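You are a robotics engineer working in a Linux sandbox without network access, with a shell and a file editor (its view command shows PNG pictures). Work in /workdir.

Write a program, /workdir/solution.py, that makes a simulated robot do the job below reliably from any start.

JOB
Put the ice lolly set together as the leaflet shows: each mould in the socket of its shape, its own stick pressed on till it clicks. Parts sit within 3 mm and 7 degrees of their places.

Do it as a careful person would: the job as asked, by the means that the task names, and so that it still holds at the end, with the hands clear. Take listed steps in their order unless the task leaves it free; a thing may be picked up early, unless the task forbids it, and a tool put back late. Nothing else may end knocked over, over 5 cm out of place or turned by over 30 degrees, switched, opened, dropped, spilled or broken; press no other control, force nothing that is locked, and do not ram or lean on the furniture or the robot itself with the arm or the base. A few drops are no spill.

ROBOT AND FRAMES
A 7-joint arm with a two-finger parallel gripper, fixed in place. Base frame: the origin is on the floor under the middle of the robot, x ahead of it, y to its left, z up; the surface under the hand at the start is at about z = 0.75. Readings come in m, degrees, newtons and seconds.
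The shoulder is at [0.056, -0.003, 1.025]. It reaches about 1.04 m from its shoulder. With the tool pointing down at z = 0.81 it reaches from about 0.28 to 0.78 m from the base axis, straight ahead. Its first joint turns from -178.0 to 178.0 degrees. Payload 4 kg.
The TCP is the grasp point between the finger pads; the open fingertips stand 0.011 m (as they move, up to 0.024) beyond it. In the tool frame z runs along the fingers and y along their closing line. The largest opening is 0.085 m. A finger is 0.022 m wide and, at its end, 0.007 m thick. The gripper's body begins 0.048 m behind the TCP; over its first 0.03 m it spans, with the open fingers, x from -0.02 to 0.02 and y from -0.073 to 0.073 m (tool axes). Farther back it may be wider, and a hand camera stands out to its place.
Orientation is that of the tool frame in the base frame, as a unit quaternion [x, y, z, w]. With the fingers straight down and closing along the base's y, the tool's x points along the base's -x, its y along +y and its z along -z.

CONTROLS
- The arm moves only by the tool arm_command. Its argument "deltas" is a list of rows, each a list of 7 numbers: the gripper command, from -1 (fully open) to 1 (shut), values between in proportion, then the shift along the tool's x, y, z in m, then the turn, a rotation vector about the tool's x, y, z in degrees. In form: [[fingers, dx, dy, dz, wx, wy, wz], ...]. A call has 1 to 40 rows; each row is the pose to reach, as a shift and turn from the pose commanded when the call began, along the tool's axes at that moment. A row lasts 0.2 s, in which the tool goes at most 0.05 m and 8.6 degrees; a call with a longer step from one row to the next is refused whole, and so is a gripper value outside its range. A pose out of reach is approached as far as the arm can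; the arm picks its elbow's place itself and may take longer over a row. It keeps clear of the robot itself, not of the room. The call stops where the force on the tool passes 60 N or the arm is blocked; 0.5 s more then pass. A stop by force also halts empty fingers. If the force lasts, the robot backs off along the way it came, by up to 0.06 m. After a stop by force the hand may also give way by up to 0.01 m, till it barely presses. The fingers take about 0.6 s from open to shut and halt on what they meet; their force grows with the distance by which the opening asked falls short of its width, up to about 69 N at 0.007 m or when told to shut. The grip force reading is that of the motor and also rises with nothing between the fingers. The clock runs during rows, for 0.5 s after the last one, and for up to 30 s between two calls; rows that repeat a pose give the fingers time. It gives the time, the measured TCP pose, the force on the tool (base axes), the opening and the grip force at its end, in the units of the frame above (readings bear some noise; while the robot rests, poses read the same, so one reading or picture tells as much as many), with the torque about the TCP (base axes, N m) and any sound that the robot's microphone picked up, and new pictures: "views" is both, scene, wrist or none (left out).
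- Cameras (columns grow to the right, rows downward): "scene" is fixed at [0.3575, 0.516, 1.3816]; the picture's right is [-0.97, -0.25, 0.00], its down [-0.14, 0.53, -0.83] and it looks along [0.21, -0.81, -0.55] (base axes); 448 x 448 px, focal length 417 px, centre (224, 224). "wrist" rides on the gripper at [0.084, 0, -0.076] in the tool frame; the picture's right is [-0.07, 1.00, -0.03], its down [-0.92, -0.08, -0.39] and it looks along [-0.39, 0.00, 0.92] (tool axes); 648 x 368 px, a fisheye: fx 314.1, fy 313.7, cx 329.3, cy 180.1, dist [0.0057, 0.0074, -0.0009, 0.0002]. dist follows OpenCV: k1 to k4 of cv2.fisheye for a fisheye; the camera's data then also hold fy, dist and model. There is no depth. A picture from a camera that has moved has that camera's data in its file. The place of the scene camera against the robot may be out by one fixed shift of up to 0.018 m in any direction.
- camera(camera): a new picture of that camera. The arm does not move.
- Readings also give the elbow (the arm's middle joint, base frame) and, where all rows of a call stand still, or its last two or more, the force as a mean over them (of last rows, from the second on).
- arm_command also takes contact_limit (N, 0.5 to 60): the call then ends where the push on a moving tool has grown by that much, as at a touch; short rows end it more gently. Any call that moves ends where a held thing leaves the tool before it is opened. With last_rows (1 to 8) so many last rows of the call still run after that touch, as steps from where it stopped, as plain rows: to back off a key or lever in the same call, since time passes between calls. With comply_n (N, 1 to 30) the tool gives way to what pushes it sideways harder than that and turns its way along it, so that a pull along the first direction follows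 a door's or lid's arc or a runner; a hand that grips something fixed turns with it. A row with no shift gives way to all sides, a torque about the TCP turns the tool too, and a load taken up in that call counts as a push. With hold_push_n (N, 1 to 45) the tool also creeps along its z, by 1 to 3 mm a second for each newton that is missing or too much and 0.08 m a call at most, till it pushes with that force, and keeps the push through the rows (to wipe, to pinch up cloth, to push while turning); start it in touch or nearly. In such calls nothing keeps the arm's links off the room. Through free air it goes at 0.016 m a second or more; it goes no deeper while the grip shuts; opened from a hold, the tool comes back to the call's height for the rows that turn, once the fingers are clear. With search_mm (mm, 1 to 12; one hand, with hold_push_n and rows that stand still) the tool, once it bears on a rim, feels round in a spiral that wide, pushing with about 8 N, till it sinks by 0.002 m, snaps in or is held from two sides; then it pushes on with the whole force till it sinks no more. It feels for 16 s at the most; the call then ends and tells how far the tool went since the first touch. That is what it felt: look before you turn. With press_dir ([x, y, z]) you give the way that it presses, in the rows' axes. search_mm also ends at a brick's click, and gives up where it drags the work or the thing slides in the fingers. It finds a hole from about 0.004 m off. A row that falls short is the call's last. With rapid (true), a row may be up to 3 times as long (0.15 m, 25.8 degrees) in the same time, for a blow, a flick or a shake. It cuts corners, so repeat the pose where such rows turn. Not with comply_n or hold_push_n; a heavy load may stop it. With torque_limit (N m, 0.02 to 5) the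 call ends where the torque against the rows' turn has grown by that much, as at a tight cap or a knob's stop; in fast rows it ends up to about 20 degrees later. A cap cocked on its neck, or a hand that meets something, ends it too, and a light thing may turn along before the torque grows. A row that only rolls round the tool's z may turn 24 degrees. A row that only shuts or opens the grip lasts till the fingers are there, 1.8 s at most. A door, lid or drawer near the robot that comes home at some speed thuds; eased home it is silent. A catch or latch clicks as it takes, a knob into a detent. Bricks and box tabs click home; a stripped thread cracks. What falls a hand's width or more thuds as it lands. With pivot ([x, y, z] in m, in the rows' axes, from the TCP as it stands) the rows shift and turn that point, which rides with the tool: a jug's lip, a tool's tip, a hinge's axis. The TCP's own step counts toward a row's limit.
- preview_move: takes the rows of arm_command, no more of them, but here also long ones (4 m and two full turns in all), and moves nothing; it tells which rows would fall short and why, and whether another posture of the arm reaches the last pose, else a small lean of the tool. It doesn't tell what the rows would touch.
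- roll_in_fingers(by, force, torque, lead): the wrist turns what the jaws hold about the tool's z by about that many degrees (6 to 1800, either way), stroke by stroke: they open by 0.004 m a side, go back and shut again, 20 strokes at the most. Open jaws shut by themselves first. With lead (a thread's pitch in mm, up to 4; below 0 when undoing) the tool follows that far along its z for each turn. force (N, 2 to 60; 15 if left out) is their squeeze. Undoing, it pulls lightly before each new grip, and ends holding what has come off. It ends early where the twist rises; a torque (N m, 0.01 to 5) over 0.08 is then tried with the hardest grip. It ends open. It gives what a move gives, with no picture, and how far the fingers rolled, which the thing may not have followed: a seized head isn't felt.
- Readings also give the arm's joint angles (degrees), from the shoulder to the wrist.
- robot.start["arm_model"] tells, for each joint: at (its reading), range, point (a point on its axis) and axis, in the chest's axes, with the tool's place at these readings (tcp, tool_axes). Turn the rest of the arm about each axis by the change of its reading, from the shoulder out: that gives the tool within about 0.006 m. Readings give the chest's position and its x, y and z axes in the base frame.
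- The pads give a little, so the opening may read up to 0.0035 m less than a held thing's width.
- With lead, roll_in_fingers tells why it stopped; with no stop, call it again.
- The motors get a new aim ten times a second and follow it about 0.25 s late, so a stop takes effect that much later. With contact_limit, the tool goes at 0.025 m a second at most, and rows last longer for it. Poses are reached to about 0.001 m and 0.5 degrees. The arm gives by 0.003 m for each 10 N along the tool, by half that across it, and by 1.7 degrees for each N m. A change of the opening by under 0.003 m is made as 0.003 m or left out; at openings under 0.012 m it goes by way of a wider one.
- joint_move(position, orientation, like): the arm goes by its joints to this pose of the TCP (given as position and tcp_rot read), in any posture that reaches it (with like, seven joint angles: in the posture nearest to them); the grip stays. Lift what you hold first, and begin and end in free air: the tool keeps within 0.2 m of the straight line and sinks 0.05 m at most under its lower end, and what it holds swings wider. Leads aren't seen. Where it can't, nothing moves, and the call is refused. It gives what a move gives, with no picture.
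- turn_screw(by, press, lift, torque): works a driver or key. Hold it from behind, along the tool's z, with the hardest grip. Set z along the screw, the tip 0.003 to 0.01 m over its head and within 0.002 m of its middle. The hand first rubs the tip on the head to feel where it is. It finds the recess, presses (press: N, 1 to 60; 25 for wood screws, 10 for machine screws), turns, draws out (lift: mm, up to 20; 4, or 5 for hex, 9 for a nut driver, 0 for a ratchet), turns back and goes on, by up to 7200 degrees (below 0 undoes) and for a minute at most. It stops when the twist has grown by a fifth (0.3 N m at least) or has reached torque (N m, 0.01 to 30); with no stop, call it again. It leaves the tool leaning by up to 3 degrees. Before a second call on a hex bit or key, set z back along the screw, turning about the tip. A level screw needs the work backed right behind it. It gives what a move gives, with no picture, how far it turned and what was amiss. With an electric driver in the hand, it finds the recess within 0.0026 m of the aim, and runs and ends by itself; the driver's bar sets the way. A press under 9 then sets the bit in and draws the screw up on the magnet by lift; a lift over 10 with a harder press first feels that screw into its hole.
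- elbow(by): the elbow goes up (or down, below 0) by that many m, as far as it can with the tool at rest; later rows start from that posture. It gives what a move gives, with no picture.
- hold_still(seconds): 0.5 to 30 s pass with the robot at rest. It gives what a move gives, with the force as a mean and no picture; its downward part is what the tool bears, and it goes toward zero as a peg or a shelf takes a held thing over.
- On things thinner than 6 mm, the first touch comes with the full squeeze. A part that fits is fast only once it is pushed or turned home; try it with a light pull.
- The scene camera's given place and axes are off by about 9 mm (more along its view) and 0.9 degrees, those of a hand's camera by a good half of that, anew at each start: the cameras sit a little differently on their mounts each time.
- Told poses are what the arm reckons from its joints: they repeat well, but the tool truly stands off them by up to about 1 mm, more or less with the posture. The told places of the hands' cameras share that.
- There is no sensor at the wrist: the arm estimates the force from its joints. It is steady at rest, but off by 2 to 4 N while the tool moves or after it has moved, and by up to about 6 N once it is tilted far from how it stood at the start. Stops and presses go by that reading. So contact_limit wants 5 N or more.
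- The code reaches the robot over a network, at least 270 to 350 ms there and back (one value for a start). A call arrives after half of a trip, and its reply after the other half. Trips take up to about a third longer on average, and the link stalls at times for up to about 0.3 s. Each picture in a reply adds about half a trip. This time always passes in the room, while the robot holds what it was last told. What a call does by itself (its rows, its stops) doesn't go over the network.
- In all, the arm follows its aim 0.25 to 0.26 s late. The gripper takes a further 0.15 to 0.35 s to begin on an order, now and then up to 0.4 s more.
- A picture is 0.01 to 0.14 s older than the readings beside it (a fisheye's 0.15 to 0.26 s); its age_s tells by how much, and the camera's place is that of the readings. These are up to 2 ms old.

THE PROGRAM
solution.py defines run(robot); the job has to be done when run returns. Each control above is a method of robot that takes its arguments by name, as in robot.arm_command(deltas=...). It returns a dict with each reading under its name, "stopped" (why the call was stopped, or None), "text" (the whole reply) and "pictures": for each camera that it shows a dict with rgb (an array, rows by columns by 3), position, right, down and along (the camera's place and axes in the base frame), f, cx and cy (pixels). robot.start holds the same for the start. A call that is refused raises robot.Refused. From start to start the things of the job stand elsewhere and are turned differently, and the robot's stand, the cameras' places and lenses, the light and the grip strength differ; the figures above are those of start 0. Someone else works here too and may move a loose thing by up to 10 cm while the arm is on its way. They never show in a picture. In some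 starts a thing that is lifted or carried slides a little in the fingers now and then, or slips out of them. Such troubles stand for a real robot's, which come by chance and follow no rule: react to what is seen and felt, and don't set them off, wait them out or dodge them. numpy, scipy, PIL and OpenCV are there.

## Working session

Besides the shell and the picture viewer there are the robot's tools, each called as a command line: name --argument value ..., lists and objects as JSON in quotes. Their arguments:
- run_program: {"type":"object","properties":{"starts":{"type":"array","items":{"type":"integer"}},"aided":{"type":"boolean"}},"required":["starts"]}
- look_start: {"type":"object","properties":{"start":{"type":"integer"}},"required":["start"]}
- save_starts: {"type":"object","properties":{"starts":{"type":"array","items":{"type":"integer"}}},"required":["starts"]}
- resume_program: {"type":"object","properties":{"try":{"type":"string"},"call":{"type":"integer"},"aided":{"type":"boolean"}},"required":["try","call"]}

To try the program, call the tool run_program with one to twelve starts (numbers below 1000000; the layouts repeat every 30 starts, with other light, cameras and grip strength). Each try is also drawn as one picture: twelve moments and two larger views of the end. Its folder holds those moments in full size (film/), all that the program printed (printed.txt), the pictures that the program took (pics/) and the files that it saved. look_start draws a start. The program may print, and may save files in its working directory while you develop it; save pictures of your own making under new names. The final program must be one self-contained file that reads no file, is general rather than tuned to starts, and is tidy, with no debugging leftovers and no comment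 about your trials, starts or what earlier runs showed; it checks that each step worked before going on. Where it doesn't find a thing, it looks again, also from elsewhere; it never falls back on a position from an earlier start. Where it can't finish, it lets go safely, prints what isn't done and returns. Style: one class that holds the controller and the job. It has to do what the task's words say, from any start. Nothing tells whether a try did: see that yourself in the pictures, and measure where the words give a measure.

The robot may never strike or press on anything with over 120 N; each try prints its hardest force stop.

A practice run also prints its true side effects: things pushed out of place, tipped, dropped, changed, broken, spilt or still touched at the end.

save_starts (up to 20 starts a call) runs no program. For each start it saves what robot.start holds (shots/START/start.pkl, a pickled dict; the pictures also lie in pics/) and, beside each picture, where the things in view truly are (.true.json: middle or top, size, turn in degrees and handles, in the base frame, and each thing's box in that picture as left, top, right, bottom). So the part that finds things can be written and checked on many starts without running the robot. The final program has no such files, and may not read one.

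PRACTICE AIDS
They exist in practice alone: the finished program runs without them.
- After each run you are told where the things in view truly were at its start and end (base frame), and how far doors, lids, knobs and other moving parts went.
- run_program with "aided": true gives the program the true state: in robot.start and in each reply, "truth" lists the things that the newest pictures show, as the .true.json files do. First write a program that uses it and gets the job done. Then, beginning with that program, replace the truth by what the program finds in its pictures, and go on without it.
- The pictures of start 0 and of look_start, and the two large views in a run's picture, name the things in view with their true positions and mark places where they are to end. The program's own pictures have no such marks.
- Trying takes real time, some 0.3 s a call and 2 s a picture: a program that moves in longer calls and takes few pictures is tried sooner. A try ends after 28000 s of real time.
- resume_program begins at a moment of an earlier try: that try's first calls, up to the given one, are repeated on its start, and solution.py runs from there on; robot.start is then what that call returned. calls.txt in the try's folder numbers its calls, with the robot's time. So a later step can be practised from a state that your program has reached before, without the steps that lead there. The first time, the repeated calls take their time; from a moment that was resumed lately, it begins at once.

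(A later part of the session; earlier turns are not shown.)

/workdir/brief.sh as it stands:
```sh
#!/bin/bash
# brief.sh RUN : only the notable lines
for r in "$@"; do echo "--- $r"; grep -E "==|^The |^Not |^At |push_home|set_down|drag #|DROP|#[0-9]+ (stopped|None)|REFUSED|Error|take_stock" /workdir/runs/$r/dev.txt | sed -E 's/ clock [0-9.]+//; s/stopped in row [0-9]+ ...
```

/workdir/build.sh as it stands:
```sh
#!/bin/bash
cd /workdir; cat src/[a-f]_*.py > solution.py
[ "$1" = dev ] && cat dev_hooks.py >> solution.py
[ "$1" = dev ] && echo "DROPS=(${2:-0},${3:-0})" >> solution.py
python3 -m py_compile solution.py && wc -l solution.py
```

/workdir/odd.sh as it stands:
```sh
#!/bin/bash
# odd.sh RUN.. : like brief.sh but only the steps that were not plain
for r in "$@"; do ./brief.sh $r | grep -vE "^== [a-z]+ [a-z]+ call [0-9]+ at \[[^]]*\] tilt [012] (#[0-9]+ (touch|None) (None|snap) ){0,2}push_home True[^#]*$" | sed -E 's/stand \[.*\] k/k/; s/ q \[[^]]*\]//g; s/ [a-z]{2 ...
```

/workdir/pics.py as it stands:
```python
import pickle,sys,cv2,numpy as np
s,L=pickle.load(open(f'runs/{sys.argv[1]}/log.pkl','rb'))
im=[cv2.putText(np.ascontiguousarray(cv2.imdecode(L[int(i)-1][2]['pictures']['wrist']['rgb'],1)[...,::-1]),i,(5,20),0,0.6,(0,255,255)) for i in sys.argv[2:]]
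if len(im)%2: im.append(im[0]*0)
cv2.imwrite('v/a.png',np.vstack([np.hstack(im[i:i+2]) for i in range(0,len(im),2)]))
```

run_program --starts '[113,119,122,124,125,126,127,128,129,130,131,132]'

```text
start 113: the program ran to its end; ended at 758 s after 345 calls; force stops 0; side effects: none; picture: runs/028_start113/film.png
truly, at the start (base frame, m): lolly stand middle [0.487, -0.158, 0.76], turned 85.0 degrees; round lolly mould middle [0.503, -0.532, 0.807], turned 176.0 degrees; square lolly mould middle [0.458, -0.436, 0.807], turned -175.0 degrees; flat lolly mould middle [0.638, -0.476, 0.807], turned -36.0 degrees; hexagon lolly mould middle [0.596, -0.568, 0.807], turned -170.0 degrees; triangle lolly mould middle [0.548, -0.442, 0.807], turned 124.0 degrees; round lolly stick middle [0.666, 0.137, 0.817], turned 79.0 degrees; square lolly stick middle [0.649, 0.061, 0.812], turned -17.0 degrees; flat lolly stick middle [0.566, 0.033, 0.817], turned 171.0 degrees; hexagon lolly stick middle [0.47, 0.059, 0.812], turned 168.0 degrees; triangle lolly stick middle [0.566, 0.147, 0.817], turned 59.0 degrees; stick board middle [0.592, 0.121, 0.78], turned 79.0 degrees
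truly, at the end (base frame, m): lolly stand middle [0.487, -0.158, 0.76], turned 86.0 degrees; round lolly mould middle [0.514, -0.196, 0.791], turned 161.0 degrees; square lolly mould middle [0.454, -0.219, 0.791], turned -94.0 degrees; flat lolly mould middle [0.458, -0.155, 0.791], turned -94.0 degrees; hexagon lolly mould middle [0.463, -0.092, 0.791], turned -94.0 degrees; triangle lolly mould middle [0.524, -0.126, 0.791], turned -155.0 degrees; round lolly stick middle [0.514, -0.196, 0.829], turned 165.0 degrees; square lolly stick middle [0.454, -0.219, 0.829], turned -4.0 degrees; flat lolly stick middle [0.458, -0.155, 0.829], turned 87.0 degrees; hexagon lolly stick middle [0.463, -0.092, 0.829], turned -154.0 degrees; triangle lolly stick middle [0.523, -0.125, 0.829], turned 85.0 degrees; mould board middle [0.537, -0.521, 0.759], turned 74.0 degrees; washing-up liquid middle [0.259, -0.338, 0.839], turned 173.0 degrees
truly, parts that move: kitchen scale tare button slides from 0 (shut) to 2 (open) mm: -0 at the start, -0 to -0 on the way, -0 at the end
The set is put together.

start 119: the program ran to its end; ended at 816 s after 374 calls; force stops 0; side effects: none; picture: runs/028_start119/film.png
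truly, at the start (base frame, m): lolly stand middle [0.626, 0.192, 0.767], turned -123.0 degrees; round lolly mould middle [0.578, 0.563, 0.817], turned 160.0 degrees; square lolly mould middle [0.661, 0.484, 0.817], turned -158.0 degrees; flat lolly mould middle [0.463, 0.455, 0.817], turned 165.0 degrees; hexagon lolly mould middle [0.47, 0.564, 0.817], turned 147.0 degrees; triangle lolly mould middle [0.567, 0.455, 0.817], turned -35.0 degrees; round lolly stick middle [0.669, -0.139, 0.828], turned -72.0 degrees; square lolly stick middle [0.62, -0.042, 0.828], turned -97.0 degrees; flat lolly stick middle [0.714, 0.0, 0.828], turned -32.0 degrees; hexagon lolly stick middle [0.795, 0.012, 0.827], turned -163.0 degrees; triangle lolly stick middle [0.768, -0.095, 0.828], turned -92.0 degrees; washing-up liquid middle [0.394, -0.014, 0.844], turned 13.0 degrees; stick board middle [0.731, -0.085, 0.788], turned -72.0 degrees; porridge oats box middle [0.708, -0.375, 0.863], turned -101.0 degrees
truly, at the end (base frame, m): lolly stand middle [0.626, 0.192, 0.767], turned -123.0 degrees; round lolly mould middle [0.622, 0.242, 0.8], turned 93.0 degrees; square lolly mould middle [0.691, 0.233, 0.8], turned -125.0 degrees; flat lolly mould middle [0.652, 0.175, 0.8], turned -122.0 degrees; hexagon lolly mould middle [0.615, 0.118, 0.8], turned 116.0 degrees; triangle lolly mould middle [0.576, 0.181, 0.8], turned -4.0 degrees; round lolly stick middle [0.622, 0.242, 0.841], turned -23.0 degrees; square lolly stick middle [0.691, 0.233, 0.841], turned -37.0 degrees; flat lolly stick middle [0.652, 0.176, 0.841], turned 57.0 degrees; hexagon lolly stick middle [0.615, 0.118, 0.841], turned 176.0 degrees; triangle lolly stick middle [0.576, 0.18, 0.841], turned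 -124.0 degrees
truly, parts that move: kitchen scale tare button slides from 0 (shut) to 2 (open) mm: -0 at the start, -0 to -0 on the way, -0 at the end
The set is put together.

start 122: the program ran to its end; ended at 732 s after 343 calls; force stops 0; side effects: none; picture: runs/028_start122/film.png
truly, at the start (base frame, m): lolly stand middle [0.559, -0.303, 0.763], turned -3.0 degrees; round lolly mould middle [0.548, -0.607, 0.813], turned -137.0 degrees; square lolly mould middle [0.363, -0.52, 0.813], turned 20.0 degrees; flat lolly mould middle [0.559, -0.5, 0.813], turned -17.0 degrees; hexagon lolly mould middle [0.441, -0.602, 0.813], turned -14.0 degrees; triangle lolly mould middle [0.457, -0.495, 0.813], turned 143.0 degrees; round lolly stick middle [0.679, -0.062, 0.824], turned 11.0 degrees; square lolly stick middle [0.712, 0.059, 0.824], turned -92.0 degrees; flat lolly stick middle [0.592, -0.044, 0.824], turned 114.0 degrees; hexagon lolly stick middle [0.506, 0.003, 0.824], turned 89.0 degrees; triangle lolly stick middle [0.601, 0.065, 0.824], turned 54.0 degrees; washing-up liquid middle [0.313, -0.271, 0.841], turned 57.0 degrees; stick board middle [0.626, 0.035, 0.784], turned 74.0 degrees
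truly, at the end (base frame, m): lolly stand middle [0.559, -0.303, 0.763], turned -3.0 degrees; round lolly mould middle [0.52, -0.334, 0.796], turned -166.0 degrees; square lolly mould middle [0.493, -0.27, 0.796], turned -2.0 degrees; flat lolly mould middle [0.561, -0.273, 0.796], turned -2.0 degrees; hexagon lolly mould middle [0.629, -0.276, 0.796], turned -3.0 degrees; triangle lolly mould middle [0.595, -0.341, 0.796], turned 118.0 degrees; round lolly stick middle [0.52, -0.334, 0.837], turned 9.0 degrees; square lolly stick middle [0.493, -0.27, 0.837], turned 177.0 degrees; flat lolly stick middle [0.561, -0.273, 0.837], turned 178.0 degrees; hexagon lolly stick middle [0.629, -0.276, 0.837], turned 118.0 degrees; triangle lolly stick middle [0.596, -0.341, 0.837], turned -2.0 degrees
truly, parts that move: kitchen scale tare button slides from 0 (shut) to 2 (open) mm: -0 at the start, -0 to -0 on the way, -0 at the end
The set is put together.

start 124: the program ran to its end; ended at 749 s after 349 calls; force stops 0; side effects: none; picture: runs/028_start124/film.png
truly, at the start (base frame, m): lolly stand middle [0.573, 0.096, 0.774], turned 164.0 degrees; round lolly mould middle [0.618, 0.407, 0.819], turned 149.0 degrees; square lolly mould middle [0.686, 0.331, 0.819], turned 121.0 degrees; flat lolly mould middle [0.508, 0.319, 0.819], turned 161.0 degrees; hexagon lolly mould middle [0.522, 0.416, 0.819], turned 2.0 degrees; triangle lolly mould middle [0.601, 0.312, 0.819], turned -39.0 degrees; round lolly stick middle [0.64, -0.228, 0.829], turned 168.0 degrees; square lolly stick middle [0.607, -0.144, 0.829], turned -94.0 degrees; flat lolly stick middle [0.689, -0.101, 0.829], turned -29.0 degrees; hexagon lolly stick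 middle [0.777, -0.088, 0.829], turned -54.0 degrees; triangle lolly stick middle [0.742, -0.184, 0.829], turned -89.0 degrees
truly, at the end (base frame, m): lolly stand middle [0.574, 0.099, 0.774], turned 163.0 degrees; round lolly mould middle [0.616, 0.116, 0.804], turned 77.0 degrees; square lolly mould middle [0.625, 0.054, 0.804], turned 73.0 degrees; flat lolly mould middle [0.566, 0.071, 0.804], turned 164.0 degrees; hexagon lolly mould middle [0.507, 0.09, 0.804], turned -17.0 degrees; triangle lolly mould middle [0.551, 0.14, 0.804], turned -77.0 degrees; round lolly stick middle [0.616, 0.116, 0.841], turned -30.0 degrees; square lolly stick middle [0.625, 0.054, 0.841], turned -17.0 degrees; flat lolly stick middle [0.566, 0.071, 0.841], turned -17.0 degrees; hexagon lolly stick middle [0.507, 0.09, 0.841], turned -77.0 degrees; triangle lolly stick middle [0.55, 0.139, 0.841], turned -77.0 degrees; porridge oats box middle [0.726, -0.48, 0.87], turned -39.0 degrees
The set is put together.

start 125: the program ran to its end; ended at 823 s after 388 calls; force stops 0; side effects: none; picture: runs/028_start125/film.png
truly, at the start (base frame, m): lolly stand middle [0.608, -0.041, 0.76], turned 88.0 degrees; round lolly mould middle [0.623, -0.328, 0.804], turned -61.0 degrees; square lolly mould middle [0.681, -0.41, 0.804], turned 114.0 degrees; flat lolly mould middle [0.529, -0.386, 0.804], turned 141.0 degrees; hexagon lolly mould middle [0.529, -0.309, 0.804], turned -110.0 degrees; triangle lolly mould middle [0.595, -0.42, 0.804], turned -46.0 degrees; round lolly stick middle [0.637, 0.254, 0.813], turned 56.0 degrees; square lolly stick middle [0.508, 0.329, 0.814], turned -111.0 degrees; flat lolly stick middle [0.614, 0.344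, 0.813], turned -15.0 degrees; hexagon lolly stick middle [0.684, 0.331, 0.814], turned -71.0 degrees; triangle lolly stick middle [0.544, 0.229, 0.813], turned 37.0 degrees; stick board middle [0.593, 0.268, 0.778], turned -86.0 degrees
truly, at the end (base frame, m): lolly stand middle [0.608, -0.041, 0.76], turned 88.0 degrees; round lolly mould middle [0.636, -0.076, 0.789], turned 28.0 degrees; square lolly mould middle [0.579, -0.101, 0.789], turned 178.0 degrees; flat lolly mould middle [0.581, -0.04, 0.789], turned 89.0 degrees; hexagon lolly mould middle [0.583, 0.021, 0.789], turned -93.0 degrees; triangle lolly mould middle [0.641, -0.007, 0.789], turned -31.0 degrees; round lolly stick middle [0.636, -0.076, 0.825], turned 5.0 degrees; square lolly stick middle [0.579, -0.101, 0.825], turned -92.0 degrees; flat lolly stick middle [0.581, -0.04, 0.825], turned -92.0 degrees; hexagon lolly stick middle [0.583, 0.021, 0.825], turned -152.0 degrees; triangle lolly stick middle [0.64, -0.008, 0.825], turned 88.0 degrees; kitchen roll middle [0.309, -0.287, 0.859], turned 161.0 degrees
truly, parts that move: kitchen scale tare button slides from 0 (shut) to 2 (open) mm: -0 at the start, -0 to -0 on the way, -0 at the end
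At the hexagon mould: it is not between the fingers.
The set is put together.

start 126: the program ran to its end; ended at 824 s after 383 calls; force stops 0; side effects: lolly triangle on the floor; picture: runs/028_start126/film.png
truly, at the start (base frame, m): lolly stand middle [0.587, -0.143, 0.756], turned 71.0 degrees; round lolly mould middle [0.663, 0.131, 0.799], turned -156.0 degrees; square lolly mould middle [0.687, 0.036, 0.799], turned 5.0 degrees; flat lolly mould middle [0.53, 0.104, 0.799], turned 133.0 degrees; hexagon lolly mould middle [0.584, 0.181, 0.799], turned -93.0 degrees; triangle lolly mould middle [0.606, 0.057, 0.799], turned -67.0 degrees; round lolly stick middle [0.455, -0.561, 0.809], turned -105.0 degrees; square lolly stick middle [0.466, -0.468, 0.809], turned -130.0 degrees; flat lolly stick middle [0.553, -0.482, 0.809], turned -65.0 degrees; hexagon lolly stick middle [0.628, -0.522, 0.809], turned -90.0 degrees; triangle lolly stick middle [0.547, -0.576, 0.809], turned -125.0 degrees; washing-up liquid middle [0.29, -0.3, 0.836], turned 137.0 degrees; stick board middle [0.525, -0.551, 0.774], turned -105.0 degrees
truly, at the end (base frame, m): lolly stand middle [0.587, -0.143, 0.756], turned 71.0 degrees; round lolly mould middle [0.658, 0.127, 0.799], turned -156.0 degrees; square lolly mould middle [0.542, -0.19, 0.784], turned -18.0 degrees; flat lolly mould middle [0.562, -0.133, 0.784], turned -109.0 degrees; triangle lolly mould middle [-0.649, -0.854, 0.001], turned 21.0 degrees; round lolly stick middle [0.455, -0.561, 0.809], turned -105.0 degrees; square lolly stick middle [0.466, -0.468, 0.809], turned -130.0 degrees; flat lolly stick middle [0.553, -0.482, 0.809], turned -65.0 degrees; hexagon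 lolly stick middle [0.628, -0.522, 0.809], turned -90.0 degrees; triangle lolly stick middle [0.547, -0.576, 0.809], turned -125.0 degrees; washing-up liquid middle [0.29, -0.3, 0.836], turned 137.0 degrees
truly, parts that move: kitchen scale tare button slides from 0 (shut) to 2 (open) mm: -0 at the start, -0 to -0 on the way, -0 at the end
At the triangle mould: it is not between the fingers.
At the triangle mould: it is not between the fingers.
At the triangle mould: it is not between the fingers.
At the triangle mould: it is not in sight.
At the triangle mould: it is not in sight.
At the triangle mould: it is not in sight.
At the triangle mould: it is not in sight.
Not in place: the triangle mould, the round mould, the hexagon stick, the flat stick, the square stick, the triangle stick, the round stick.

start 127: the program ran to its end; ended at 739 s after 341 calls; force stops 0; side effects: none; picture: runs/028_start127/film.png
truly, at the start (base frame, m): lolly stand middle [0.622, 0.172, 0.759], turned 167.0 degrees; round lolly mould middle [0.57, -0.112, 0.808], turned -122.0 degrees; square lolly mould middle [0.508, -0.019, 0.808], turned -68.0 degrees; flat lolly mould middle [0.704, -0.034, 0.808], turned -28.0 degrees; hexagon lolly mould middle [0.674, -0.137, 0.808], turned 142.0 degrees; triangle lolly mould middle [0.604, -0.011, 0.808], turned 132.0 degrees; round lolly stick middle [0.673, 0.486, 0.819], turned 78.0 degrees; square lolly stick middle [0.666, 0.379, 0.819], turned 53.0 degrees; flat lolly stick middle [0.566, 0.389, 0.819], turned 118.0 degrees; hexagon lolly stick middle [0.477, 0.429, 0.819], turned 93.0 degrees; triangle lolly stick middle [0.567, 0.497, 0.819], turned 58.0 degrees; mould board middle [0.605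, -0.096, 0.757], turned 82.0 degrees
truly, at the end (base frame, m): lolly stand middle [0.622, 0.172, 0.759], turned 167.0 degrees; round lolly mould middle [0.667, 0.194, 0.791], turned -93.0 degrees; square lolly mould middle [0.681, 0.126, 0.791], turned 78.0 degrees; flat lolly mould middle [0.615, 0.142, 0.791], turned -12.0 degrees; hexagon lolly mould middle [0.549, 0.158, 0.791], turned 168.0 degrees; triangle lolly mould middle [0.593, 0.213, 0.791], turned 168.0 degrees; round lolly stick middle [0.667, 0.194, 0.832], turned 30.0 degrees; square lolly stick middle [0.681, 0.126, 0.832], turned -13.0 degrees; flat lolly stick middle [0.615, 0.142, 0.832], turned 166.0 degrees; hexagon lolly stick middle [0.549, 0.158, 0.832], turned 106.0 degrees; triangle lolly stick middle [0.593, 0.214, 0.832], turned 47.0 degrees; porridge oats box middle [0.645, -0.49, 0.842], turned -13.0 degrees
truly, parts that move: kitchen scale tare button slides from 0 (shut) to 2 (open) mm: -0 at the start, -0 to -0 on the way, -0 at the end
The set is put together.

start 128: the program ran to its end; ended at 799 s after 372 calls; force stops 0; side effects: none; picture: runs/028_start128/film.png
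truly, at the start (base frame, m): lolly stand middle [0.648, 0.047, 0.77], turned -158.0 degrees; round lolly mould middle [0.638, 0.325, 0.82], turned -122.0 degrees; square lolly mould middle [0.728, 0.256, 0.82], turned -127.0 degrees; flat lolly mould middle [0.537, 0.207, 0.82], turned 171.0 degrees; hexagon lolly mould middle [0.532, 0.314, 0.82], turned 157.0 degrees; triangle lolly mould middle [0.639, 0.217, 0.82], turned -29.0 degrees; round lolly stick middle [0.658, -0.286, 0.831], turned -61.0 degrees; square lolly stick middle [0.593, -0.2, 0.831], turned -86.0 degrees; flat lolly stick middle [0.692, -0.132, 0.83], turned -87.0 degrees; hexagon lolly stick middle [0.771, -0.114, 0.831], turned -46.0 degrees; triangle lolly stick middle [0.747, -0.225, 0.831], turned -81.0 degrees; mould board middle [0.611, 0.298, 0.768], turned -79.0 degrees
truly, at the end (base frame, m): lolly stand middle [0.648, 0.047, 0.77], turned -158.0 degrees; round lolly mould middle [0.672, 0.091, 0.803], turned 156.0 degrees; square lolly mould middle [0.723, 0.044, 0.803], turned -158.0 degrees; flat lolly mould middle [0.66, 0.018, 0.803], turned -157.0 degrees; hexagon lolly mould middle [0.597, -0.008, 0.803], turned 142.0 degrees; triangle lolly mould middle [0.6, 0.066, 0.803], turned -37.0 degrees; round lolly stick middle [0.672, 0.091, 0.844], turned -84.0 degrees; square lolly stick middle [0.723, 0.044, 0.844], turned -68.0 degrees; flat lolly stick middle [0.66, 0.018, 0.843], turned -158.0 degrees; hexagon lolly stick middle [0.597, -0.008, 0.844], turned -38.0 degrees; triangle lolly stick middle [0.599, 0.065, 0.844], turned -37.0 degrees
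truly, parts that move: kitchen scale tare button slides from 0 (shut) to 2 (open) mm: -0 at the start, -0 to -0 on the way, -0 at the end
The set is put together.

start 129: the program ran to its end; ended at 739 s after 345 calls; force stops 0; side effects: none; picture: runs/028_start129/film.png
truly, at the start (base frame, m): lolly stand middle [0.639, 0.099, 0.76], turned 10.0 degrees; round lolly mould middle [0.646, -0.252, 0.806], turned 71.0 degrees; square lolly mould middle [0.545, -0.222, 0.806], turned -28.0 degrees; flat lolly mould middle [0.701, -0.14, 0.806], turned 11.0 degrees; hexagon lolly mould middle [0.735, -0.207, 0.806], turned -29.0 degrees; triangle lolly mould middle [0.609, -0.159, 0.806], turned 172.0 degrees; round lolly stick middle [0.634, 0.427, 0.816], turned 83.0 degrees; square lolly stick middle [0.636, 0.327, 0.816], turned 58.0 degrees; flat lolly stick middle [0.542, 0.329, 0.816], turned 123.0 degrees; hexagon lolly stick middle [0.456, 0.36, 0.816], turned 98.0 degrees; triangle lolly stick middle [0.535, 0.43, 0.816], turned 63.0 degrees; kitchen scale tare button middle [0.27, 0.53, 0.762], slid to -0.0 (shut 0.0, open 0.002); stick board middle [0.562, 0.406, 0.779], turned 83.0 degrees; spray bottle middle [0.39, -0.029, 0.878], turned 22.0 degrees; kitchen scale middle [0.282, 0.632, 0.752], turned -39.0 degrees
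truly, at the end (base frame, m): lolly stand middle [0.639, 0.099, 0.76], turned 10.0 degrees; round lolly mould middle [0.609, 0.064, 0.79], turned 109.0 degrees; square lolly mould middle [0.572, 0.116, 0.79], turned 10.0 degrees; flat lolly mould middle [0.635, 0.127, 0.79], turned 11.0 degrees; hexagon lolly mould middle [0.697, 0.139, 0.79], turned 10.0 degrees; triangle lolly mould middle [0.679, 0.072, 0.79], turned 131.0 degrees; round lolly stick middle [0.609, 0.064, 0.828], turned 75.0 degrees; square lolly stick middle [0.572, 0.116, 0.828], turned 10.0 degrees; flat lolly stick middle [0.635, 0.127, 0.828], turned -170.0 degrees; hexagon lolly stick middle [0.697, 0.139, 0.828], turned 10.0 degrees; triangle lolly stick middle [0.68, 0.073, 0.828], turned 131.0 degrees; porridge oats box middle [0.672, -0.509, 0.849], turned -57.0 degrees; washing-up liquid middle [0.452, -0.541, 0.838], turned 172.0 degrees
truly, parts that move: kitchen scale tare button slides from 0 (shut) to 2 (open) mm: -0 at the start, -0 to -0 on the way, -0 at the end
The set is put together.

start 130: the program ran to its end; ended at 748 s after 346 calls; force stops 0; side effects: none; picture: runs/028_start130/film.png
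truly, at the start (base frame, m): lolly stand middle [0.599, -0.122, 0.77], turned -170.0 degrees; round lolly mould middle [0.571, 0.212, 0.814], turned 150.0 degrees; square lolly mould middle [0.708, 0.087, 0.814], turned -87.0 degrees; flat lolly mould middle [0.533, 0.123, 0.814], turned 145.0 degrees; hexagon lolly mould middle [0.662, 0.179, 0.814], turned -107.0 degrees; triangle lolly mould middle [0.62, 0.091, 0.814], turned -48.0 degrees; round lolly stick middle [0.474, -0.368, 0.825], turned -105.0 degrees; square lolly stick middle [0.484, -0.271, 0.825], turned -130.0 degrees; flat lolly stick middle [0.575, -0.285, 0.825], turned -65.0 degrees; hexagon lolly stick middle [0.654, -0.325, 0.825], turned -90.0 degrees; triangle lolly stick middle [0.574, -0.356, 0.82], turned -1.0 degrees; mould board middle [0.629, 0.168, 0.768], turned -105.0 degrees
truly, at the end (base frame, m): lolly stand middle [0.599, -0.122, 0.77], turned -170.0 degrees; round lolly mould middle [0.629, -0.088, 0.799], turned 119.0 degrees; square lolly mould middle [0.665, -0.139, 0.799], turned -80.0 degrees; flat lolly mould middle [0.604, -0.149, 0.799], turned -172.0 degrees; hexagon lolly mould middle [0.543, -0.159, 0.799], turned -111.0 degrees; triangle lolly mould middle [0.561, -0.096, 0.799], turned -50.0 degrees; round lolly stick middle [0.629, -0.088, 0.836], turned -70.0 degrees; square lolly stick middle [0.665, -0.139, 0.836], turned 9.0 degrees; flat lolly stick middle [0.604, -0.149, 0.836], turned 9.0 degrees; hexagon lolly stick middle [0.543, -0.159, 0.836], turned -110.0 degrees; triangle lolly stick middle [0.559, -0.096, 0.836], turned 69.0 degrees; spray bottle middle [0.41, -0.651, 0.888], turned 109.0 degrees; stick board middle [0.546, -0.357, 0.788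], turned -105.0 degrees
truly, parts that move: kitchen scale tare button slides from 0 (shut) to 2 (open) mm: -0 at the start, -0 to -0 on the way, -0 at the end
The set is put together.

start 131: the program ran to its end; ended at 760 s after 351 calls; force stops 0; side effects: none; picture: runs/028_start131/film.png
truly, at the start (base frame, m): lolly stand middle [0.497, 0.167, 0.765], turned 15.0 degrees; round lolly mould middle [0.564, 0.536, 0.809], turned 47.0 degrees; square lolly mould middle [0.654, 0.487, 0.809], turned -127.0 degrees; flat lolly mould middle [0.49, 0.417, 0.809], turned -180.0 degrees; hexagon lolly mould middle [0.47, 0.512, 0.809], turned -173.0 degrees; triangle lolly mould middle [0.58, 0.44, 0.809], turned -20.0 degrees; round lolly stick middle [0.517, -0.127, 0.82], turned -94.0 degrees; square lolly stick middle [0.6, -0.1, 0.815], turned 103.0 degrees; flat lolly stick middle [0.602, -0.027, 0.82], turned -54.0 degrees; hexagon lolly stick middle [0.685, -0.07, 0.819], turned 116.0 degrees; triangle lolly stick middle [0.5, -0.051, 0.815], turned -62.0 degrees; mould board middle [0.544, 0.508, 0.763], turned -70.0 degrees
truly, at the end (base frame, m): lolly stand middle [0.497, 0.167, 0.765], turned 15.0 degrees; round lolly mould middle [0.471, 0.13, 0.794], turned 78.0 degrees; square lolly mould middle [0.43, 0.178, 0.794], turned -75.0 degrees; flat lolly mould middle [0.49, 0.194, 0.794], turned -165.0 degrees; hexagon lolly mould middle [0.549, 0.211, 0.794], turned -165.0 degrees; triangle lolly mould middle [0.539, 0.147, 0.794], turned 15.0 degrees; round lolly stick middle [0.471, 0.13, 0.831], turned -61.0 degrees; square lolly stick middle [0.43, 0.178, 0.831], turned -166.0 degrees; flat lolly stick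 middle [0.49, 0.194, 0.831], turned 15.0 degrees; hexagon lolly stick middle [0.549, 0.211, 0.831], turned -165.0 degrees; triangle lolly stick middle [0.539, 0.146, 0.831], turned 15.0 degrees; porridge oats box middle [0.55, -0.428, 0.856], turned -89.0 degrees
truly, parts that move: kitchen scale tare button slides from 0 (shut) to 2 (open) mm: -0 at the start, -0 to -0 on the way, -0 at the end
The set is put together.

start 132: the program ran to its end; ended at 741 s after 342 calls; force stops 0; side effects: none; picture: runs/028_start132/film.png
truly, at the start (base frame, m): lolly stand middle [0.511, -0.097, 0.771], turned -53.0 degrees; round lolly mould middle [0.631, 0.195, 0.821], turned -26.0 degrees; square lolly mould middle [0.66, 0.085, 0.821], turned 94.0 degrees; flat lolly mould middle [0.477, 0.164, 0.821], turned -51.0 degrees; hexagon lolly mould middle [0.54, 0.253, 0.821], turned -36.0 degrees; triangle lolly mould middle [0.565, 0.109, 0.821], turned -73.0 degrees; round lolly stick middle [0.467, -0.422, 0.832], turned -140.0 degrees; square lolly stick middle [0.46, -0.329, 0.833], turned -125.0 degrees; flat lolly stick middle [0.563, -0.337, 0.833], turned -60.0 degrees; hexagon lolly stick middle [0.654, -0.375, 0.833], turned -85.0 degrees; triangle lolly stick middle [0.565, -0.447, 0.833], turned -120.0 degrees; mould board middle [0.593, 0.19, 0.77], turned -116.0 degrees; large lid middle [0.9, 0.193, 0.819], turned -81.0 degrees; kitchen scale tare button middle [0.362, 0.424, 0.772], slid to -0.0 (shut 0.0, open 0.002); large printed tub middle [0.9, 0.193, 0.787], turned -81.0 degrees
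truly, at the end (base frame, m): lolly stand middle [0.511, -0.097, 0.771], turned -53.0 degrees; round lolly mould middle [0.462, -0.085, 0.804], turned -52.0 degrees; square lolly mould middle [0.495, -0.023, 0.804], turned 38.0 degrees; flat lolly mould middle [0.536, -0.078, 0.804], turned -53.0 degrees; hexagon lolly mould middle [0.578, -0.133, 0.804], turned -54.0 degrees; triangle lolly mould middle [0.507, -0.148, 0.804], turned -53.0 degrees; round lolly stick middle [0.462, -0.085, 0.846], turned -102.0 degrees; square lolly stick middle [0.495, -0.023, 0.846], turned -53.0 degrees; flat lolly stick middle [0.536, -0.078, 0.846], turned -53.0 degrees; hexagon lolly stick middle [0.578, -0.133, 0.846], turned -114.0 degrees; triangle lolly stick middle [0.506, -0.149, 0.846], turned -53.0 degrees; kitchen roll middle [0.234, -0.341, 0.868], turned 35.0 degrees; porridge oats box middle [0.496, -0.684, 0.862], turned -69.0 degrees; stick board middle [0.537, -0.42, 0.792], turned -100.0 degrees
truly, parts that move: kitchen scale tare button slides from 0 (shut) to 2 (open) mm: -0 at the start, -0 to -0 on the way, -0 at the end
The set is put together.
```

```bash
cd /workdir && awk '/== mould triangle/{p=1} p' runs/028_start126/dev.txt | cut -c1-200 | head -60; ./odd.sh 028_start119 028_start125 028_start128 028_start124
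```

```text
== mould triangle call 125 clock 268.7 at [604.5  56.4 838. ] tilt 1
   choose_grip tilt -0 cost 0/3 q [  6.  43.   0.  82.   0.  54. -11.] t0.3
   measure #128 mould [1.0] d [0.2 0.1 0.3] [-0.2  0.5 -0.5] 
   measure #130 mould [1.0] d [-0.1 -0.1 -0. ] [-0.  -0.  -0.4] 
   pick w 28.8/29.2 F 74.7 q [ 13.  44.  12.  82. -11.  56.  -4.]
   #135 stopped in row 4: the held thing left the tool None [1.2, 0.2, -0.4] 0.0224
  !! place #135 it is not between the fingers
At the triangle mould: it is not between the fingers.
   measure_stand #167 [0.98, 0.99, 0.98, 1.0, 1.0] d [-0.4 -0.9] 0.7 
   take_stock #167 stand [ 586.9 -142.8  770.1] [ 0.   0.  70.8] k 0.927 parts 10 rm:1.00/0 hs:0.99/1 fs:0.98/2 ss:0.99/0 ts:0.96/1 rs:0.97/1 tm:0.99/86
== mould triangle call 167 clock 349.0 at [505.8  83.2 771.5] tilt 86
   choose_grip tilt -50 cost 14/33 q [  34.   44.    0.  114.   65.   41. -147.] t1.0
   choose_grip tilt -50 cost 14/33 q [  34.   44.    0.  114.   65.   41. -147.] t1.0
   measure #170 mould [1.0] d [ 0.5 -0.9  1.6] [ 0.3  2.  -0.1] 
   measure #172 mould [0.99] d [0.1 0.1 0.7] [-0.3  1.1  0. ] 
   pick w 33.3/33.3 F 48.0 q [  41.   44.   12.  112.   51.   34. -132.]
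   measure #180 mould* [0.69, -0.76, -0.79, 0.8, -0.8, -0.83] d [-7.9 -8.9 -2. ] [-0.6  1.6 -2.7] 
   #183 stopped in row 30: touch None [1.1, -2.1, 0.2] 0.0288
   let_go [0.98, 0.57]
   set_down #191 spots 83 q [-84.  69.  22.  48. -59. 104. -42.]
   choose_grip tilt -0 cost 0/3 q [-66.  48.   0.  75.   0.  56. -55.] t0.4
   measure #194 mould [1.0] d [ 1.6  4.4 -1.1] [ -0.1  -0.2 -26.9] 
   choose_grip tilt -5 cost 0/3 q [-68.  49.   0.  75.   6.  57. -76.] t0.3
   measure #196 mould [1.0] d [ 0.6 -0.1 -0.4] [-0.  -0.  -1.4] 
   measure #198 mould [1.0] d [-0.  -0.2  0.5] [-0.  -0.   0.1] 
   pick w 28.8/29.2 F 68.6 q [-48.  53.  39.  76. -39.  66. -54.]
   #202 stopped in row 6: the held thing left the tool None [0.5, -0.2, -0.8] 0.0195
  !! place #202 it is not between the fingers
At the triangle mould: it is not between the fingers.
   measure_stand #236 [0.93, 0.98, 0.94, 1.0, 1.0] d [ 0.2 -0.1] -0.1 
   take_stock #236 stand [ 587.1 -142.9  770.1] [ 0.   0.  70.7] k 0.927 parts 10 rs:1.00/1 ss:0.98/1 fs:0.99/1 hs:0.99/1 rm:1.00/0 ts:0.99/1 tm:0.99/87
== mould triangle call 236 clock 507.0 at [ 225.3 -430.8  752.2] tilt 87
   choose_grip tilt -70 cost 16/22 q [-76.  39.   0. 117.  47.  15.  72.] t1.0
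   choose_grip tilt -70 cost 16/22 q [-76.  39.   0. 117.  47.  15.  72.] t1.0
   measure #238 mould [1.0] d [-0.   0.5 -1.2] [-1.3  1.2  0.2] 
   measure #240 mould [0.99] d [-0.1  0.3  1.4] [-0.6  1.7  0.1] 
   pick w 33.3/33.3 F 67.9 q [-79.  39.  -8. 118. -14.   9.  39.]
   #245 stopped in row 12: the held thing left the tool thud [0.8, -0.2, -0.4] 0.0269
  !! set_down #245 it is not between the fingers
  !! place #245 it is not between the fingers
At the triangle mould: it is not between the fingers.
   #246 None thud, thud, thud [0.9, -0.7, 0.2] 0.0387
   measure_stand #278 [0.92, 0.95, 0.92, 1.0, 1.0] d [-0.1  0.1] 0.0 
   measure #278 mould [0.0, -0.0, -0.0, 0.0, -0.0, -0.0] d [0. 0. 0.] [-0. -0. -0.] 
   take_stock #278 stand [ 587.1 -142.8  770.1] [ 0.   0.  70.7] k 0.927 parts 9 rm:1.00/0 fs:0.99/1 ss:0.97/2 rs:1.00/2 ts:0.95/2 hs:0.99/2
  !! place #278 it is not in sight
At the triangle mould: it is not in sight.
   measure_stand #312 [0.96, 0.98, 0.98, 1.0, 1.0] d [-0.  -0.1] 0.1 
   take_stock #312 stand [ 587.1 -142.8  770.1] [ 0.   0.  70.8] k 0.927 parts 9 rm:1.00/0 ss:0.99/1 fs:1.00/2 rs:0.98/1 hs:0.99/2 ts:0.93/2
  !! place #312 it is not in sight
At the triangle mould: it is not in sight.
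   measure_stand #345 [0.9, 1.0, 0.99, 1.0, 1.0] d [0.2 0.1] -0.3 
   take_stock #345 stand [ 587.3 -142.7  770.1] [ 0.   0.  70.5] k 0.927 parts 9 ss:0.98/1 rs:1.00/0 fs:0.98/0 hs:0.98/1 rm:1.00/0 ts:0.98/1
  !! place #345 it is not in sight
At the triangle mould: it is not in sight.
   measure_stand #377 [0.96, 1.0, 0.99, 1.0, 1.0] d [-0.3 -0. ] 0.2 
   take_stock #377 stand [ 587.  -142.7  770.1] [ 0.   0.  70.7] k 0.927 parts 9 rm:0.99/0 ss:0.96/2 rs:0.99/2 fs:0.99/1 hs:0.98/1 ts:0.96/2
  !! place #377 it is not in sight
At the triangle mould: it is not in sight.
Not in place: the triangle mould, the round mould, the hexagon stick, the flat stick, the square stick, the triangle stick, the round stick.
--- 028_start119
 take_stock #42 k 1.074 parts 10 hs:0.99/5
== mould square call 97 at [660.5 483.4 862.4] tilt 0
 take_stock #137 k 1.074 parts 10 sm:1.00/12 hs:0.98/5 #147 touch None push_home True off [0.4 0.2 1.1]
== stick hexagon call 208 at [791.2 14. 876.9] tilt 5 #225 touch snap push_home True off [-0.1 -0.6 0.4]
 take_stock #371 k 1.074 parts 10 
The set is put together.
--- 028_start125
 take_stock #43 k 0.946 parts 10 ts:1.00/6 fs:1.00/5
== mould hexagon call 43 at [ 529.7 -308.8 843.3] tilt 0 #54 the held thing left the tool None
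At the hexagon mould: it is not between the fingers.
 take_stock #86 k 0.946 parts 10 ts:0.99/6 fs:0.99/6 hm:0.99/3
== mould hexagon call 86 at [ 530.8 -308.5 843.5] tilt 3 #103 touch None push_home True off [-0.5 -0.1 -0. ]
== stick flat call 247 at [618.9 344.2 855.6] tilt 6 #266 touch snap push_home True off [ 0.5 0.3 -0.5]
== stick triangle call 302 at [548. 226.3 856. ] tilt 6 #320 None snap push_home True off [ 0.8 0.1 -1.2]
 take_stock #384 k 0.946 parts 10 
The set is put together.
--- 028_start128
 take_stock #42 k 1.064 parts 10 fs:1.00/5
== mould square call 94 at [728.4 256.5 863.6] tilt 1
 take_stock #134 k 1.064 parts 10 sm:1.00/15 fs:1.00/5 #144 touch None push_home True off [-0.1 -0.3 3.4]
== stick flat call 232 at [ 696.8 -129.4 877.4] tilt 5 #250 touch snap push_home True off [ 0.9 0. -0.6]
 take_stock #368 k 1.064 parts 10 
The set is put together.
--- 028_start124
 take_stock #45 k 0.965 parts 10 rs:0.98/5
== stick round call 287 at [ 636.7 -228.8 874.2] tilt 5 #307 None snap push_home True off [ 1. 0.6 -0.5]
 take_stock #345 k 0.965 parts 10 
The set is put together.
```

```bash
cd /workdir && cat showlog.py; python3 showlog.py 028_start126 130 137 | cut -c1-260; python3 showlog.py 028_start126 198 203 | cut -c1-260; python3 showlog.py 028_start126 240 246 | cut -c1-260; python3 showlog.py 028_start125 50 55 | cut -c1-260; grep "pick w" runs/028_start126/dev.txt; python3 pics.py 028_start126 130 172 180 198 238 240
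```

```text
import pickle,sys,numpy as np
s,L=pickle.load(open(f'runs/{sys.argv[1]}/log.pkl','rb'))
for i in range(int(sys.argv[2]),min(int(sys.argv[3]),len(L))+1):
    n,k,o=L[i-1]
    if isinstance(o,str): print(i,n,o); continue
    d=k.get('deltas',[[0]*7])
    print(i,o['clock'],n[:3],len(d),'ask %.1f'%(42.5*(1-d[-1][0])),{a:b for a,b in k.items() if a not in('deltas','position','orientation','like')},np.round(np.array(o['position'])*1000,1).tolist(),'F',o['ft_force'],'w',o['gripper_width'],o['gripper_force'],str(o['stopped'] or '')[:50],o.get('heard') or '')
130 280.4 arm 1 ask 44.2 {'views': 'wrist'} [604.4, 54.8, 883.1] F [0.9, -0.5, 0.1] w 0.0445 0.1  
131 282.1 arm 3 ask 44.2 {} [604.6, 54.8, 874.9] F [1.3, -0.8, 0.8] w 0.0445 0.0  
132 284.9 arm 10 ask 44.2 {'contact_limit': 8} [604.5, 54.7, 841.1] F [1.3, -0.4, -0.4] w 0.0445 0.0  
133 287.5 arm 4 ask 22.2 {} [604.4, 54.9, 841.3] F [0.9, -1.1, -0.7] w 0.0288 74.7  
134 289.6 arm 6 ask 22.2 {} [603.9, 55.4, 899.8] F [0.9, -0.3, -0.8] w 0.0288 74.6  
135 290.9 arm 16 ask 22.2 {} [604.3, 54.8, 957.9] F [1.2, 0.2, -0.4] w 0.0224 0.4 stopped in row 4: the held thing left the tool; th 
136 292.9 arm 4 ask 34.4 {} [604.3, 54.7, 958.2] F [1.2, 0.0, -0.2] w 0.0344 0.1  
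137 294.5 arm 4 ask 34.4 {} [604.2, 54.7, 988.4] F [0.7, 0.1, -1.2] w 0.0344 0.0  
198 436.8 arm 1 ask 44.2 {'views': 'wrist'} [295.1, -522.3, 861.6] F [0.3, -0.4, 0.0] w 0.0429 0.1  
199 438.4 arm 3 ask 44.2 {} [295.4, -522.4, 853.4] F [0.9, -0.3, 0.5] w 0.0429 0.0  
200 441.3 arm 10 ask 44.2 {'contact_limit': 8} [298.1, -520.3, 819.7] F [0.9, -0.2, -0.5] w 0.0429 0.0  
201 443.5 arm 4 ask 22.2 {} [298.0, -520.3, 820.0] F [0.8, -0.1, -0.5] w 0.0288 68.6  
202 445.8 arm 6 ask 22.2 {} [297.6, -520.5, 878.1] F [0.5, -0.2, -0.8] w 0.0195 0.5 stopped in row 6: the held thing left the tool; th 
203 447.4 arm 4 ask 31.5 {} [297.6, -520.4, 878.1] F [0.6, -0.2, -0.9] w 0.0312 0.1  
240 526.8 arm 1 ask 48.3 {'views': 'wrist'} [221.3, -428.3, 807.3] F [1.5, -1.2, 0.5] w 0.0483 0.0  
241 528.4 arm 3 ask 48.3 {} [224.1, -428.8, 800.8] F [1.4, -2.3, -0.5] w 0.0483 0.0  
242 531.2 arm 10 ask 48.3 {'contact_limit': 8} [230.6, -435.8, 768.4] F [-0.3, -1.1, 0.0] w 0.0483 0.1  
243 533.6 arm 4 ask 26.3 {} [230.6, -435.8, 767.5] F [-0.3, -1.3, -0.1] w 0.0333 67.9  
244 535.7 arm 6 ask 26.3 {} [230.3, -436.1, 826.4] F [1.4, -1.2, -0.9] w 0.0333 68.4  
245 542.2 arm 20 ask 26.3 {} [234.5, -603.7, 928.5] F [0.8, -0.2, -0.4] w 0.0269 0.1 stopped in row 12: the held thing left the tool; t thud
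246 544.3 arm 4 ask 38.9 {} [234.3, -603.7, 928.3] F [0.9, -0.7, 0.2] w 0.0387 0.1  thud, thud, thud
50 119.2 arm 1 ask 47.2 {'views': 'wrist'} [529.6, -308.6, 888.4] F [1.8, -1.3, 1.0] w 0.0474 0.0  
51 120.8 arm 3 ask 47.2 {} [529.8, -309.0, 880.2] F [1.0, 1.0, 1.1] w 0.0474 0.1  
52 123.6 arm 10 ask 47.2 {'contact_limit': 8} [529.9, -308.5, 845.9] F [2.4, -0.6, 0.4] w 0.0474 0.1  
53 126.0 arm 4 ask 25.2 {} [530.0, -308.5, 846.3] F [2.3, -0.5, 0.4] w 0.0318 40.9  
54 128.4 arm 6 ask 25.2 {} [529.8, -308.3, 904.4] F [2.8, 1.1, -0.3] w 0.0226 0.4 stopped in row 6: the held thing left the tool; th 
55 130.4 arm 4 ask 34.6 {} [529.8, -308.2, 904.3] F [2.8, 1.1, -0.5] w 0.0348 0.0  
   pick w 31.2/31.5 F 68.5 q [ 27.  44.  15.  80. -12.  57. -42.]
   pick w 23.7/24.1 F 53.4 q [ 20.  39.  16.  94. -18.  53. -42.]
   pick w 29.1/29.7 F 67.5 q [  9.  56.  26.  59. -33.  73. -67.]
   pick w 28.8/29.2 F 74.7 q [ 13.  44.  12.  82. -11.  56.  -4.]
   pick w 33.3/33.3 F 48.0 q [  41.   44.   12.  112.   51.   34. -132.]
   pick w 28.8/29.2 F 68.6 q [-48.  53.  39.  76. -39.  66. -54.]
   pick w 33.3/33.3 F 67.9 q [-79.  39.  -8. 118. -14.   9.  39.]
```

View /workdir/v/a.png

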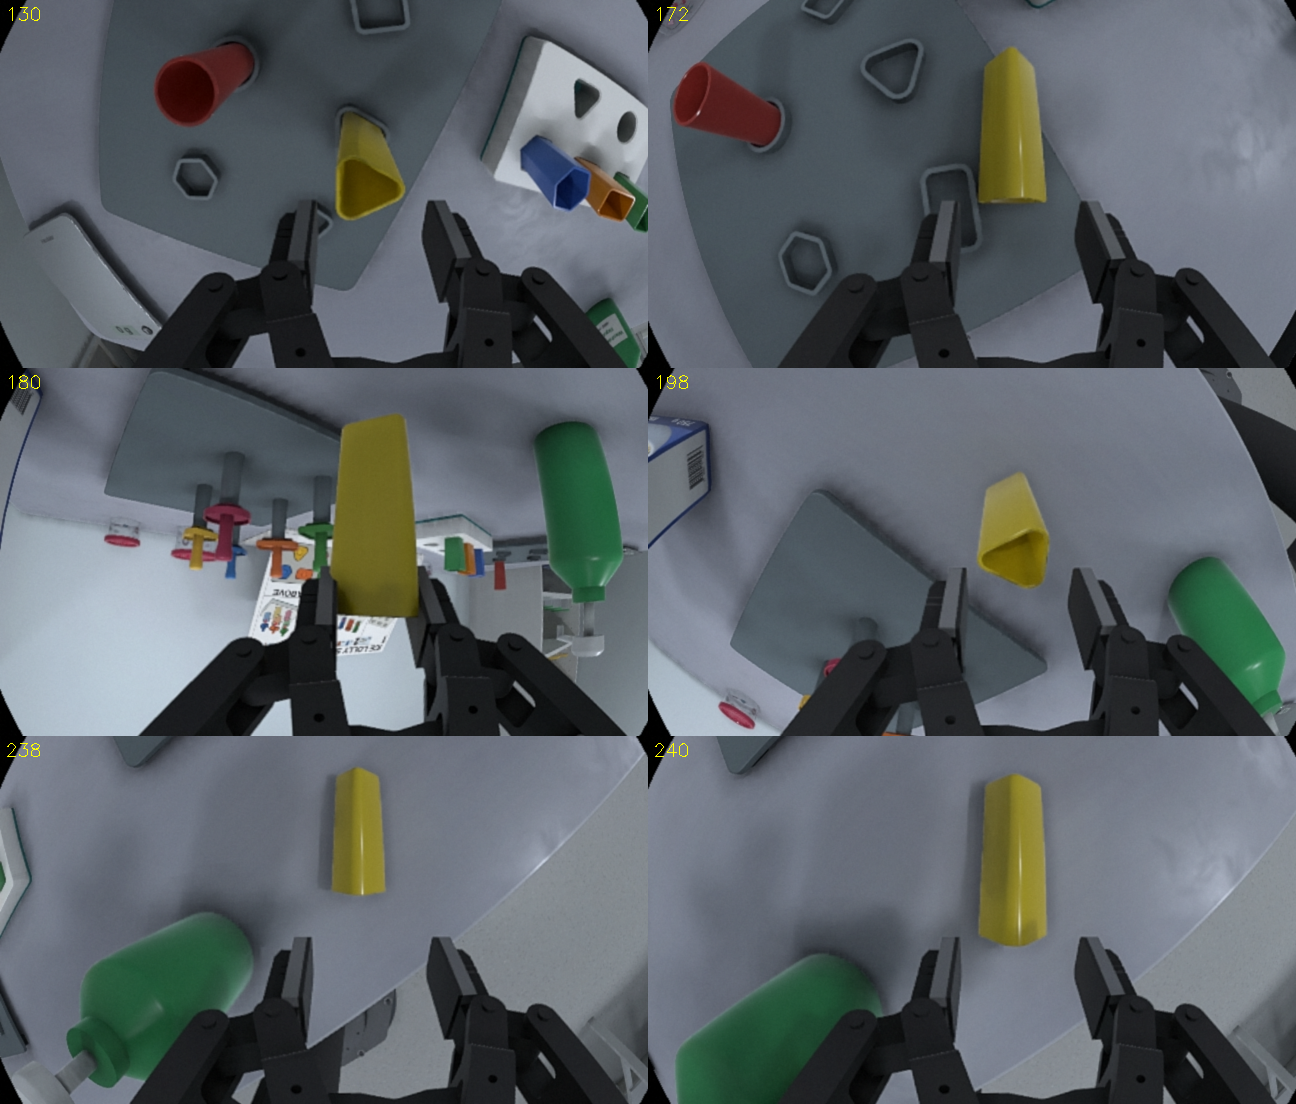

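```bash
cd /workdir && for r in 119 128; do awk '/== mould square/{p=1} /== mould triangle/{p=0} p' runs/028_start$r/dev.txt | grep -E "stand|pick|push" | cut -c1-170; done; (python3 replay.py 028_start119 108 109 & python3 replay.py 028_start128 104 105 106; wait); cat t_grip.py resume.py
```

```text
   pick w 33.9/34.4 F 46.1 q [ 43.  60.   3.  46.   4.  56. -22.]
   measure_stand #108 [0.0, -0.0, -0.0, 0.0, -0.0, -0.0, 1.0, 0.43, 0.0] d [0. 0.] 0.0 
   measure_stand #137 [0.94, 0.98, 1.0, 1.0, 1.0] d [ 0.2 -0.2] 0.1 
   take_stock #137 stand [626.1 192.4 783.7] [  -0.    -0.  -123.4] k 1.074 parts 10 sm:1.00/12 ss:1.00/0 fs:0.99/0 rs:1.00/0 hs:0.98/5 ts:1.00/0 rm:1.00/0 tm:1.00/1
   measure_stand #140 [0.0, -0.0, -0.0, 0.0, -0.0, -0.0, 0.96, 0.43, 0.0] d [0. 0.] 0.0 
   measure_stand #142 [1.0, 1.0, 0.94, 0.43, 0.7] d [-0.6 -0.5] -0.2 
   push_home True off [0.4 0.2 1.1] F [-0.6, 0.0, 2.1] q [ 9. 49. -9. 72. -9. 44. 48.]
   measure_stand #156 [1.0, 0.93, 1.0, 0.0, 1.0] d [0.2 0.1] -0.3 
   pick w 33.6/34.0 F 21.2 q [ 18.  55.   3.  53. -13.  60.  42.]
   measure_stand #104 [0.0, -0.0, -0.0, 0.3, -0.3, -0.3, 1.0, 0.0, 0.0] d [0. 0.] -0.0 
   measure_stand #134 [0.88, -0.94, -0.94, 0.95, 1.0, 1.0, 1.0] d [0.9 0.6] 0.1 
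   take_stock #134 stand [648.3  47.3 785.9] [  -0.    -0.  -157.7] k 1.064 parts 10 sm:1.00/15 ss:0.98/1 fs:1.00/5 tm:1.00/0 rm:1.00/1 hs:1.00/1 rs:0.99/1 ts:0.98/1
   measure_stand #137 [0.0, -0.0, -0.0, 0.15, -0.12, -0.15, 1.0, 0.0, 0.0] d [0. 0.] 0.0 
   measure_stand #139 [0.0, -0.0, -0.0, 0.15, -0.12, -0.15, 0.96, 0.0, 0.87] d [-0.4  0.4] -0.3 
   push_home True off [-0.1 -0.3  3.4] F [-1.3, 0.6, 1.2] q [-0. 48. -3. 72. -4. 46. 23.]
   measure_stand #153 [0.0, -0.0, -0.0, 0.92, 1.0, 0.0, 0.94] d [ 0.2 -0.8] 0.1 
104 ['measure', 'measure_stand']
108 ['measure', 'measure_stand']
import pickle,sys,glob
exec(''.join(open(f).read() for f in sorted(glob.glob('src/[a-f]_*.py'))))
np.set_printoptions(suppress=True,linewidth=200,precision=0)
def load(a):
    name,(d,args)=[c for c in pickle.load(open(f'v/case_{a}.pkl','rb')) if c[0]=='choose_grip'][0]
    j=LollyJob.__new__(LollyJob); j.__dict__.update(d); return j,args[0]
if __name__=='__main__':
  for a in sys.argv[1:]:
    j,p=load(a); around,others=thinned(j.obstacles(None),4),thinned(j.obstacles(p),4); ground=surface_of(p)[:,2].min()
    print(a,p.pose[:3,3],'axis',p.pose[:3,2]*100,'x',p.pose[:3,0]*100,'ground %.1f'%(ground-j.table)); R=[]
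    for g in grips(p):
        T=p.pose@g.pose
        if g.by_top and T[2,2]<-0.3 and (r:=j.reaching(T))<50:
            B=hand_boxes(g.width+15)
            c=[2*j.crowding(T@frame(-UP*b),g.width+15,around,ground) for b in (0,60)]
            R.append((g.cost+r+sum(c),'tilt %.0f own %.1f reach %.1f crowd %.0f %.0f seat %.0f q %s gap %s low %s'%(np.degrees(np.arctan2(inv(g.pose)[0,2],-inv(g.pose)[2,2])),g.cost,r,*c,min(j.effort(s@g.pose,g.width+9,others) for s in j.seats(p)),j.joints(T),gaps(T,B,around)[:9],(bottoms(T,B)-j.table)[[0,3,6,8]])))
    for t in (60,50,40):
        for c,s in sorted(r for r in R if abs(int(r[1].split()[1]))==t)[:1]: print('   %.0f'%c,s.replace('. ',' '))
# resume.py RUN call UPTO : dev build that starts from the job state saved at that call (replay.py RUN call first)
import sys,os,pickle,zlib,base64
os.system('./build.sh dev'); d=pickle.load(open(f'v/case_{sys.argv[1]}_{sys.argv[2]}.pkl','rb'))[-1][1][0]
d={k:d[k] for k in ('mount','table','stand','parts','holders','done','surveys') if k in d}
open('solution.py','a').write(f'UPTO={sys.argv[3]}\nSTATE={base64.b85encode(zlib.compress(pickle.dumps(d)))!r}\n')
```

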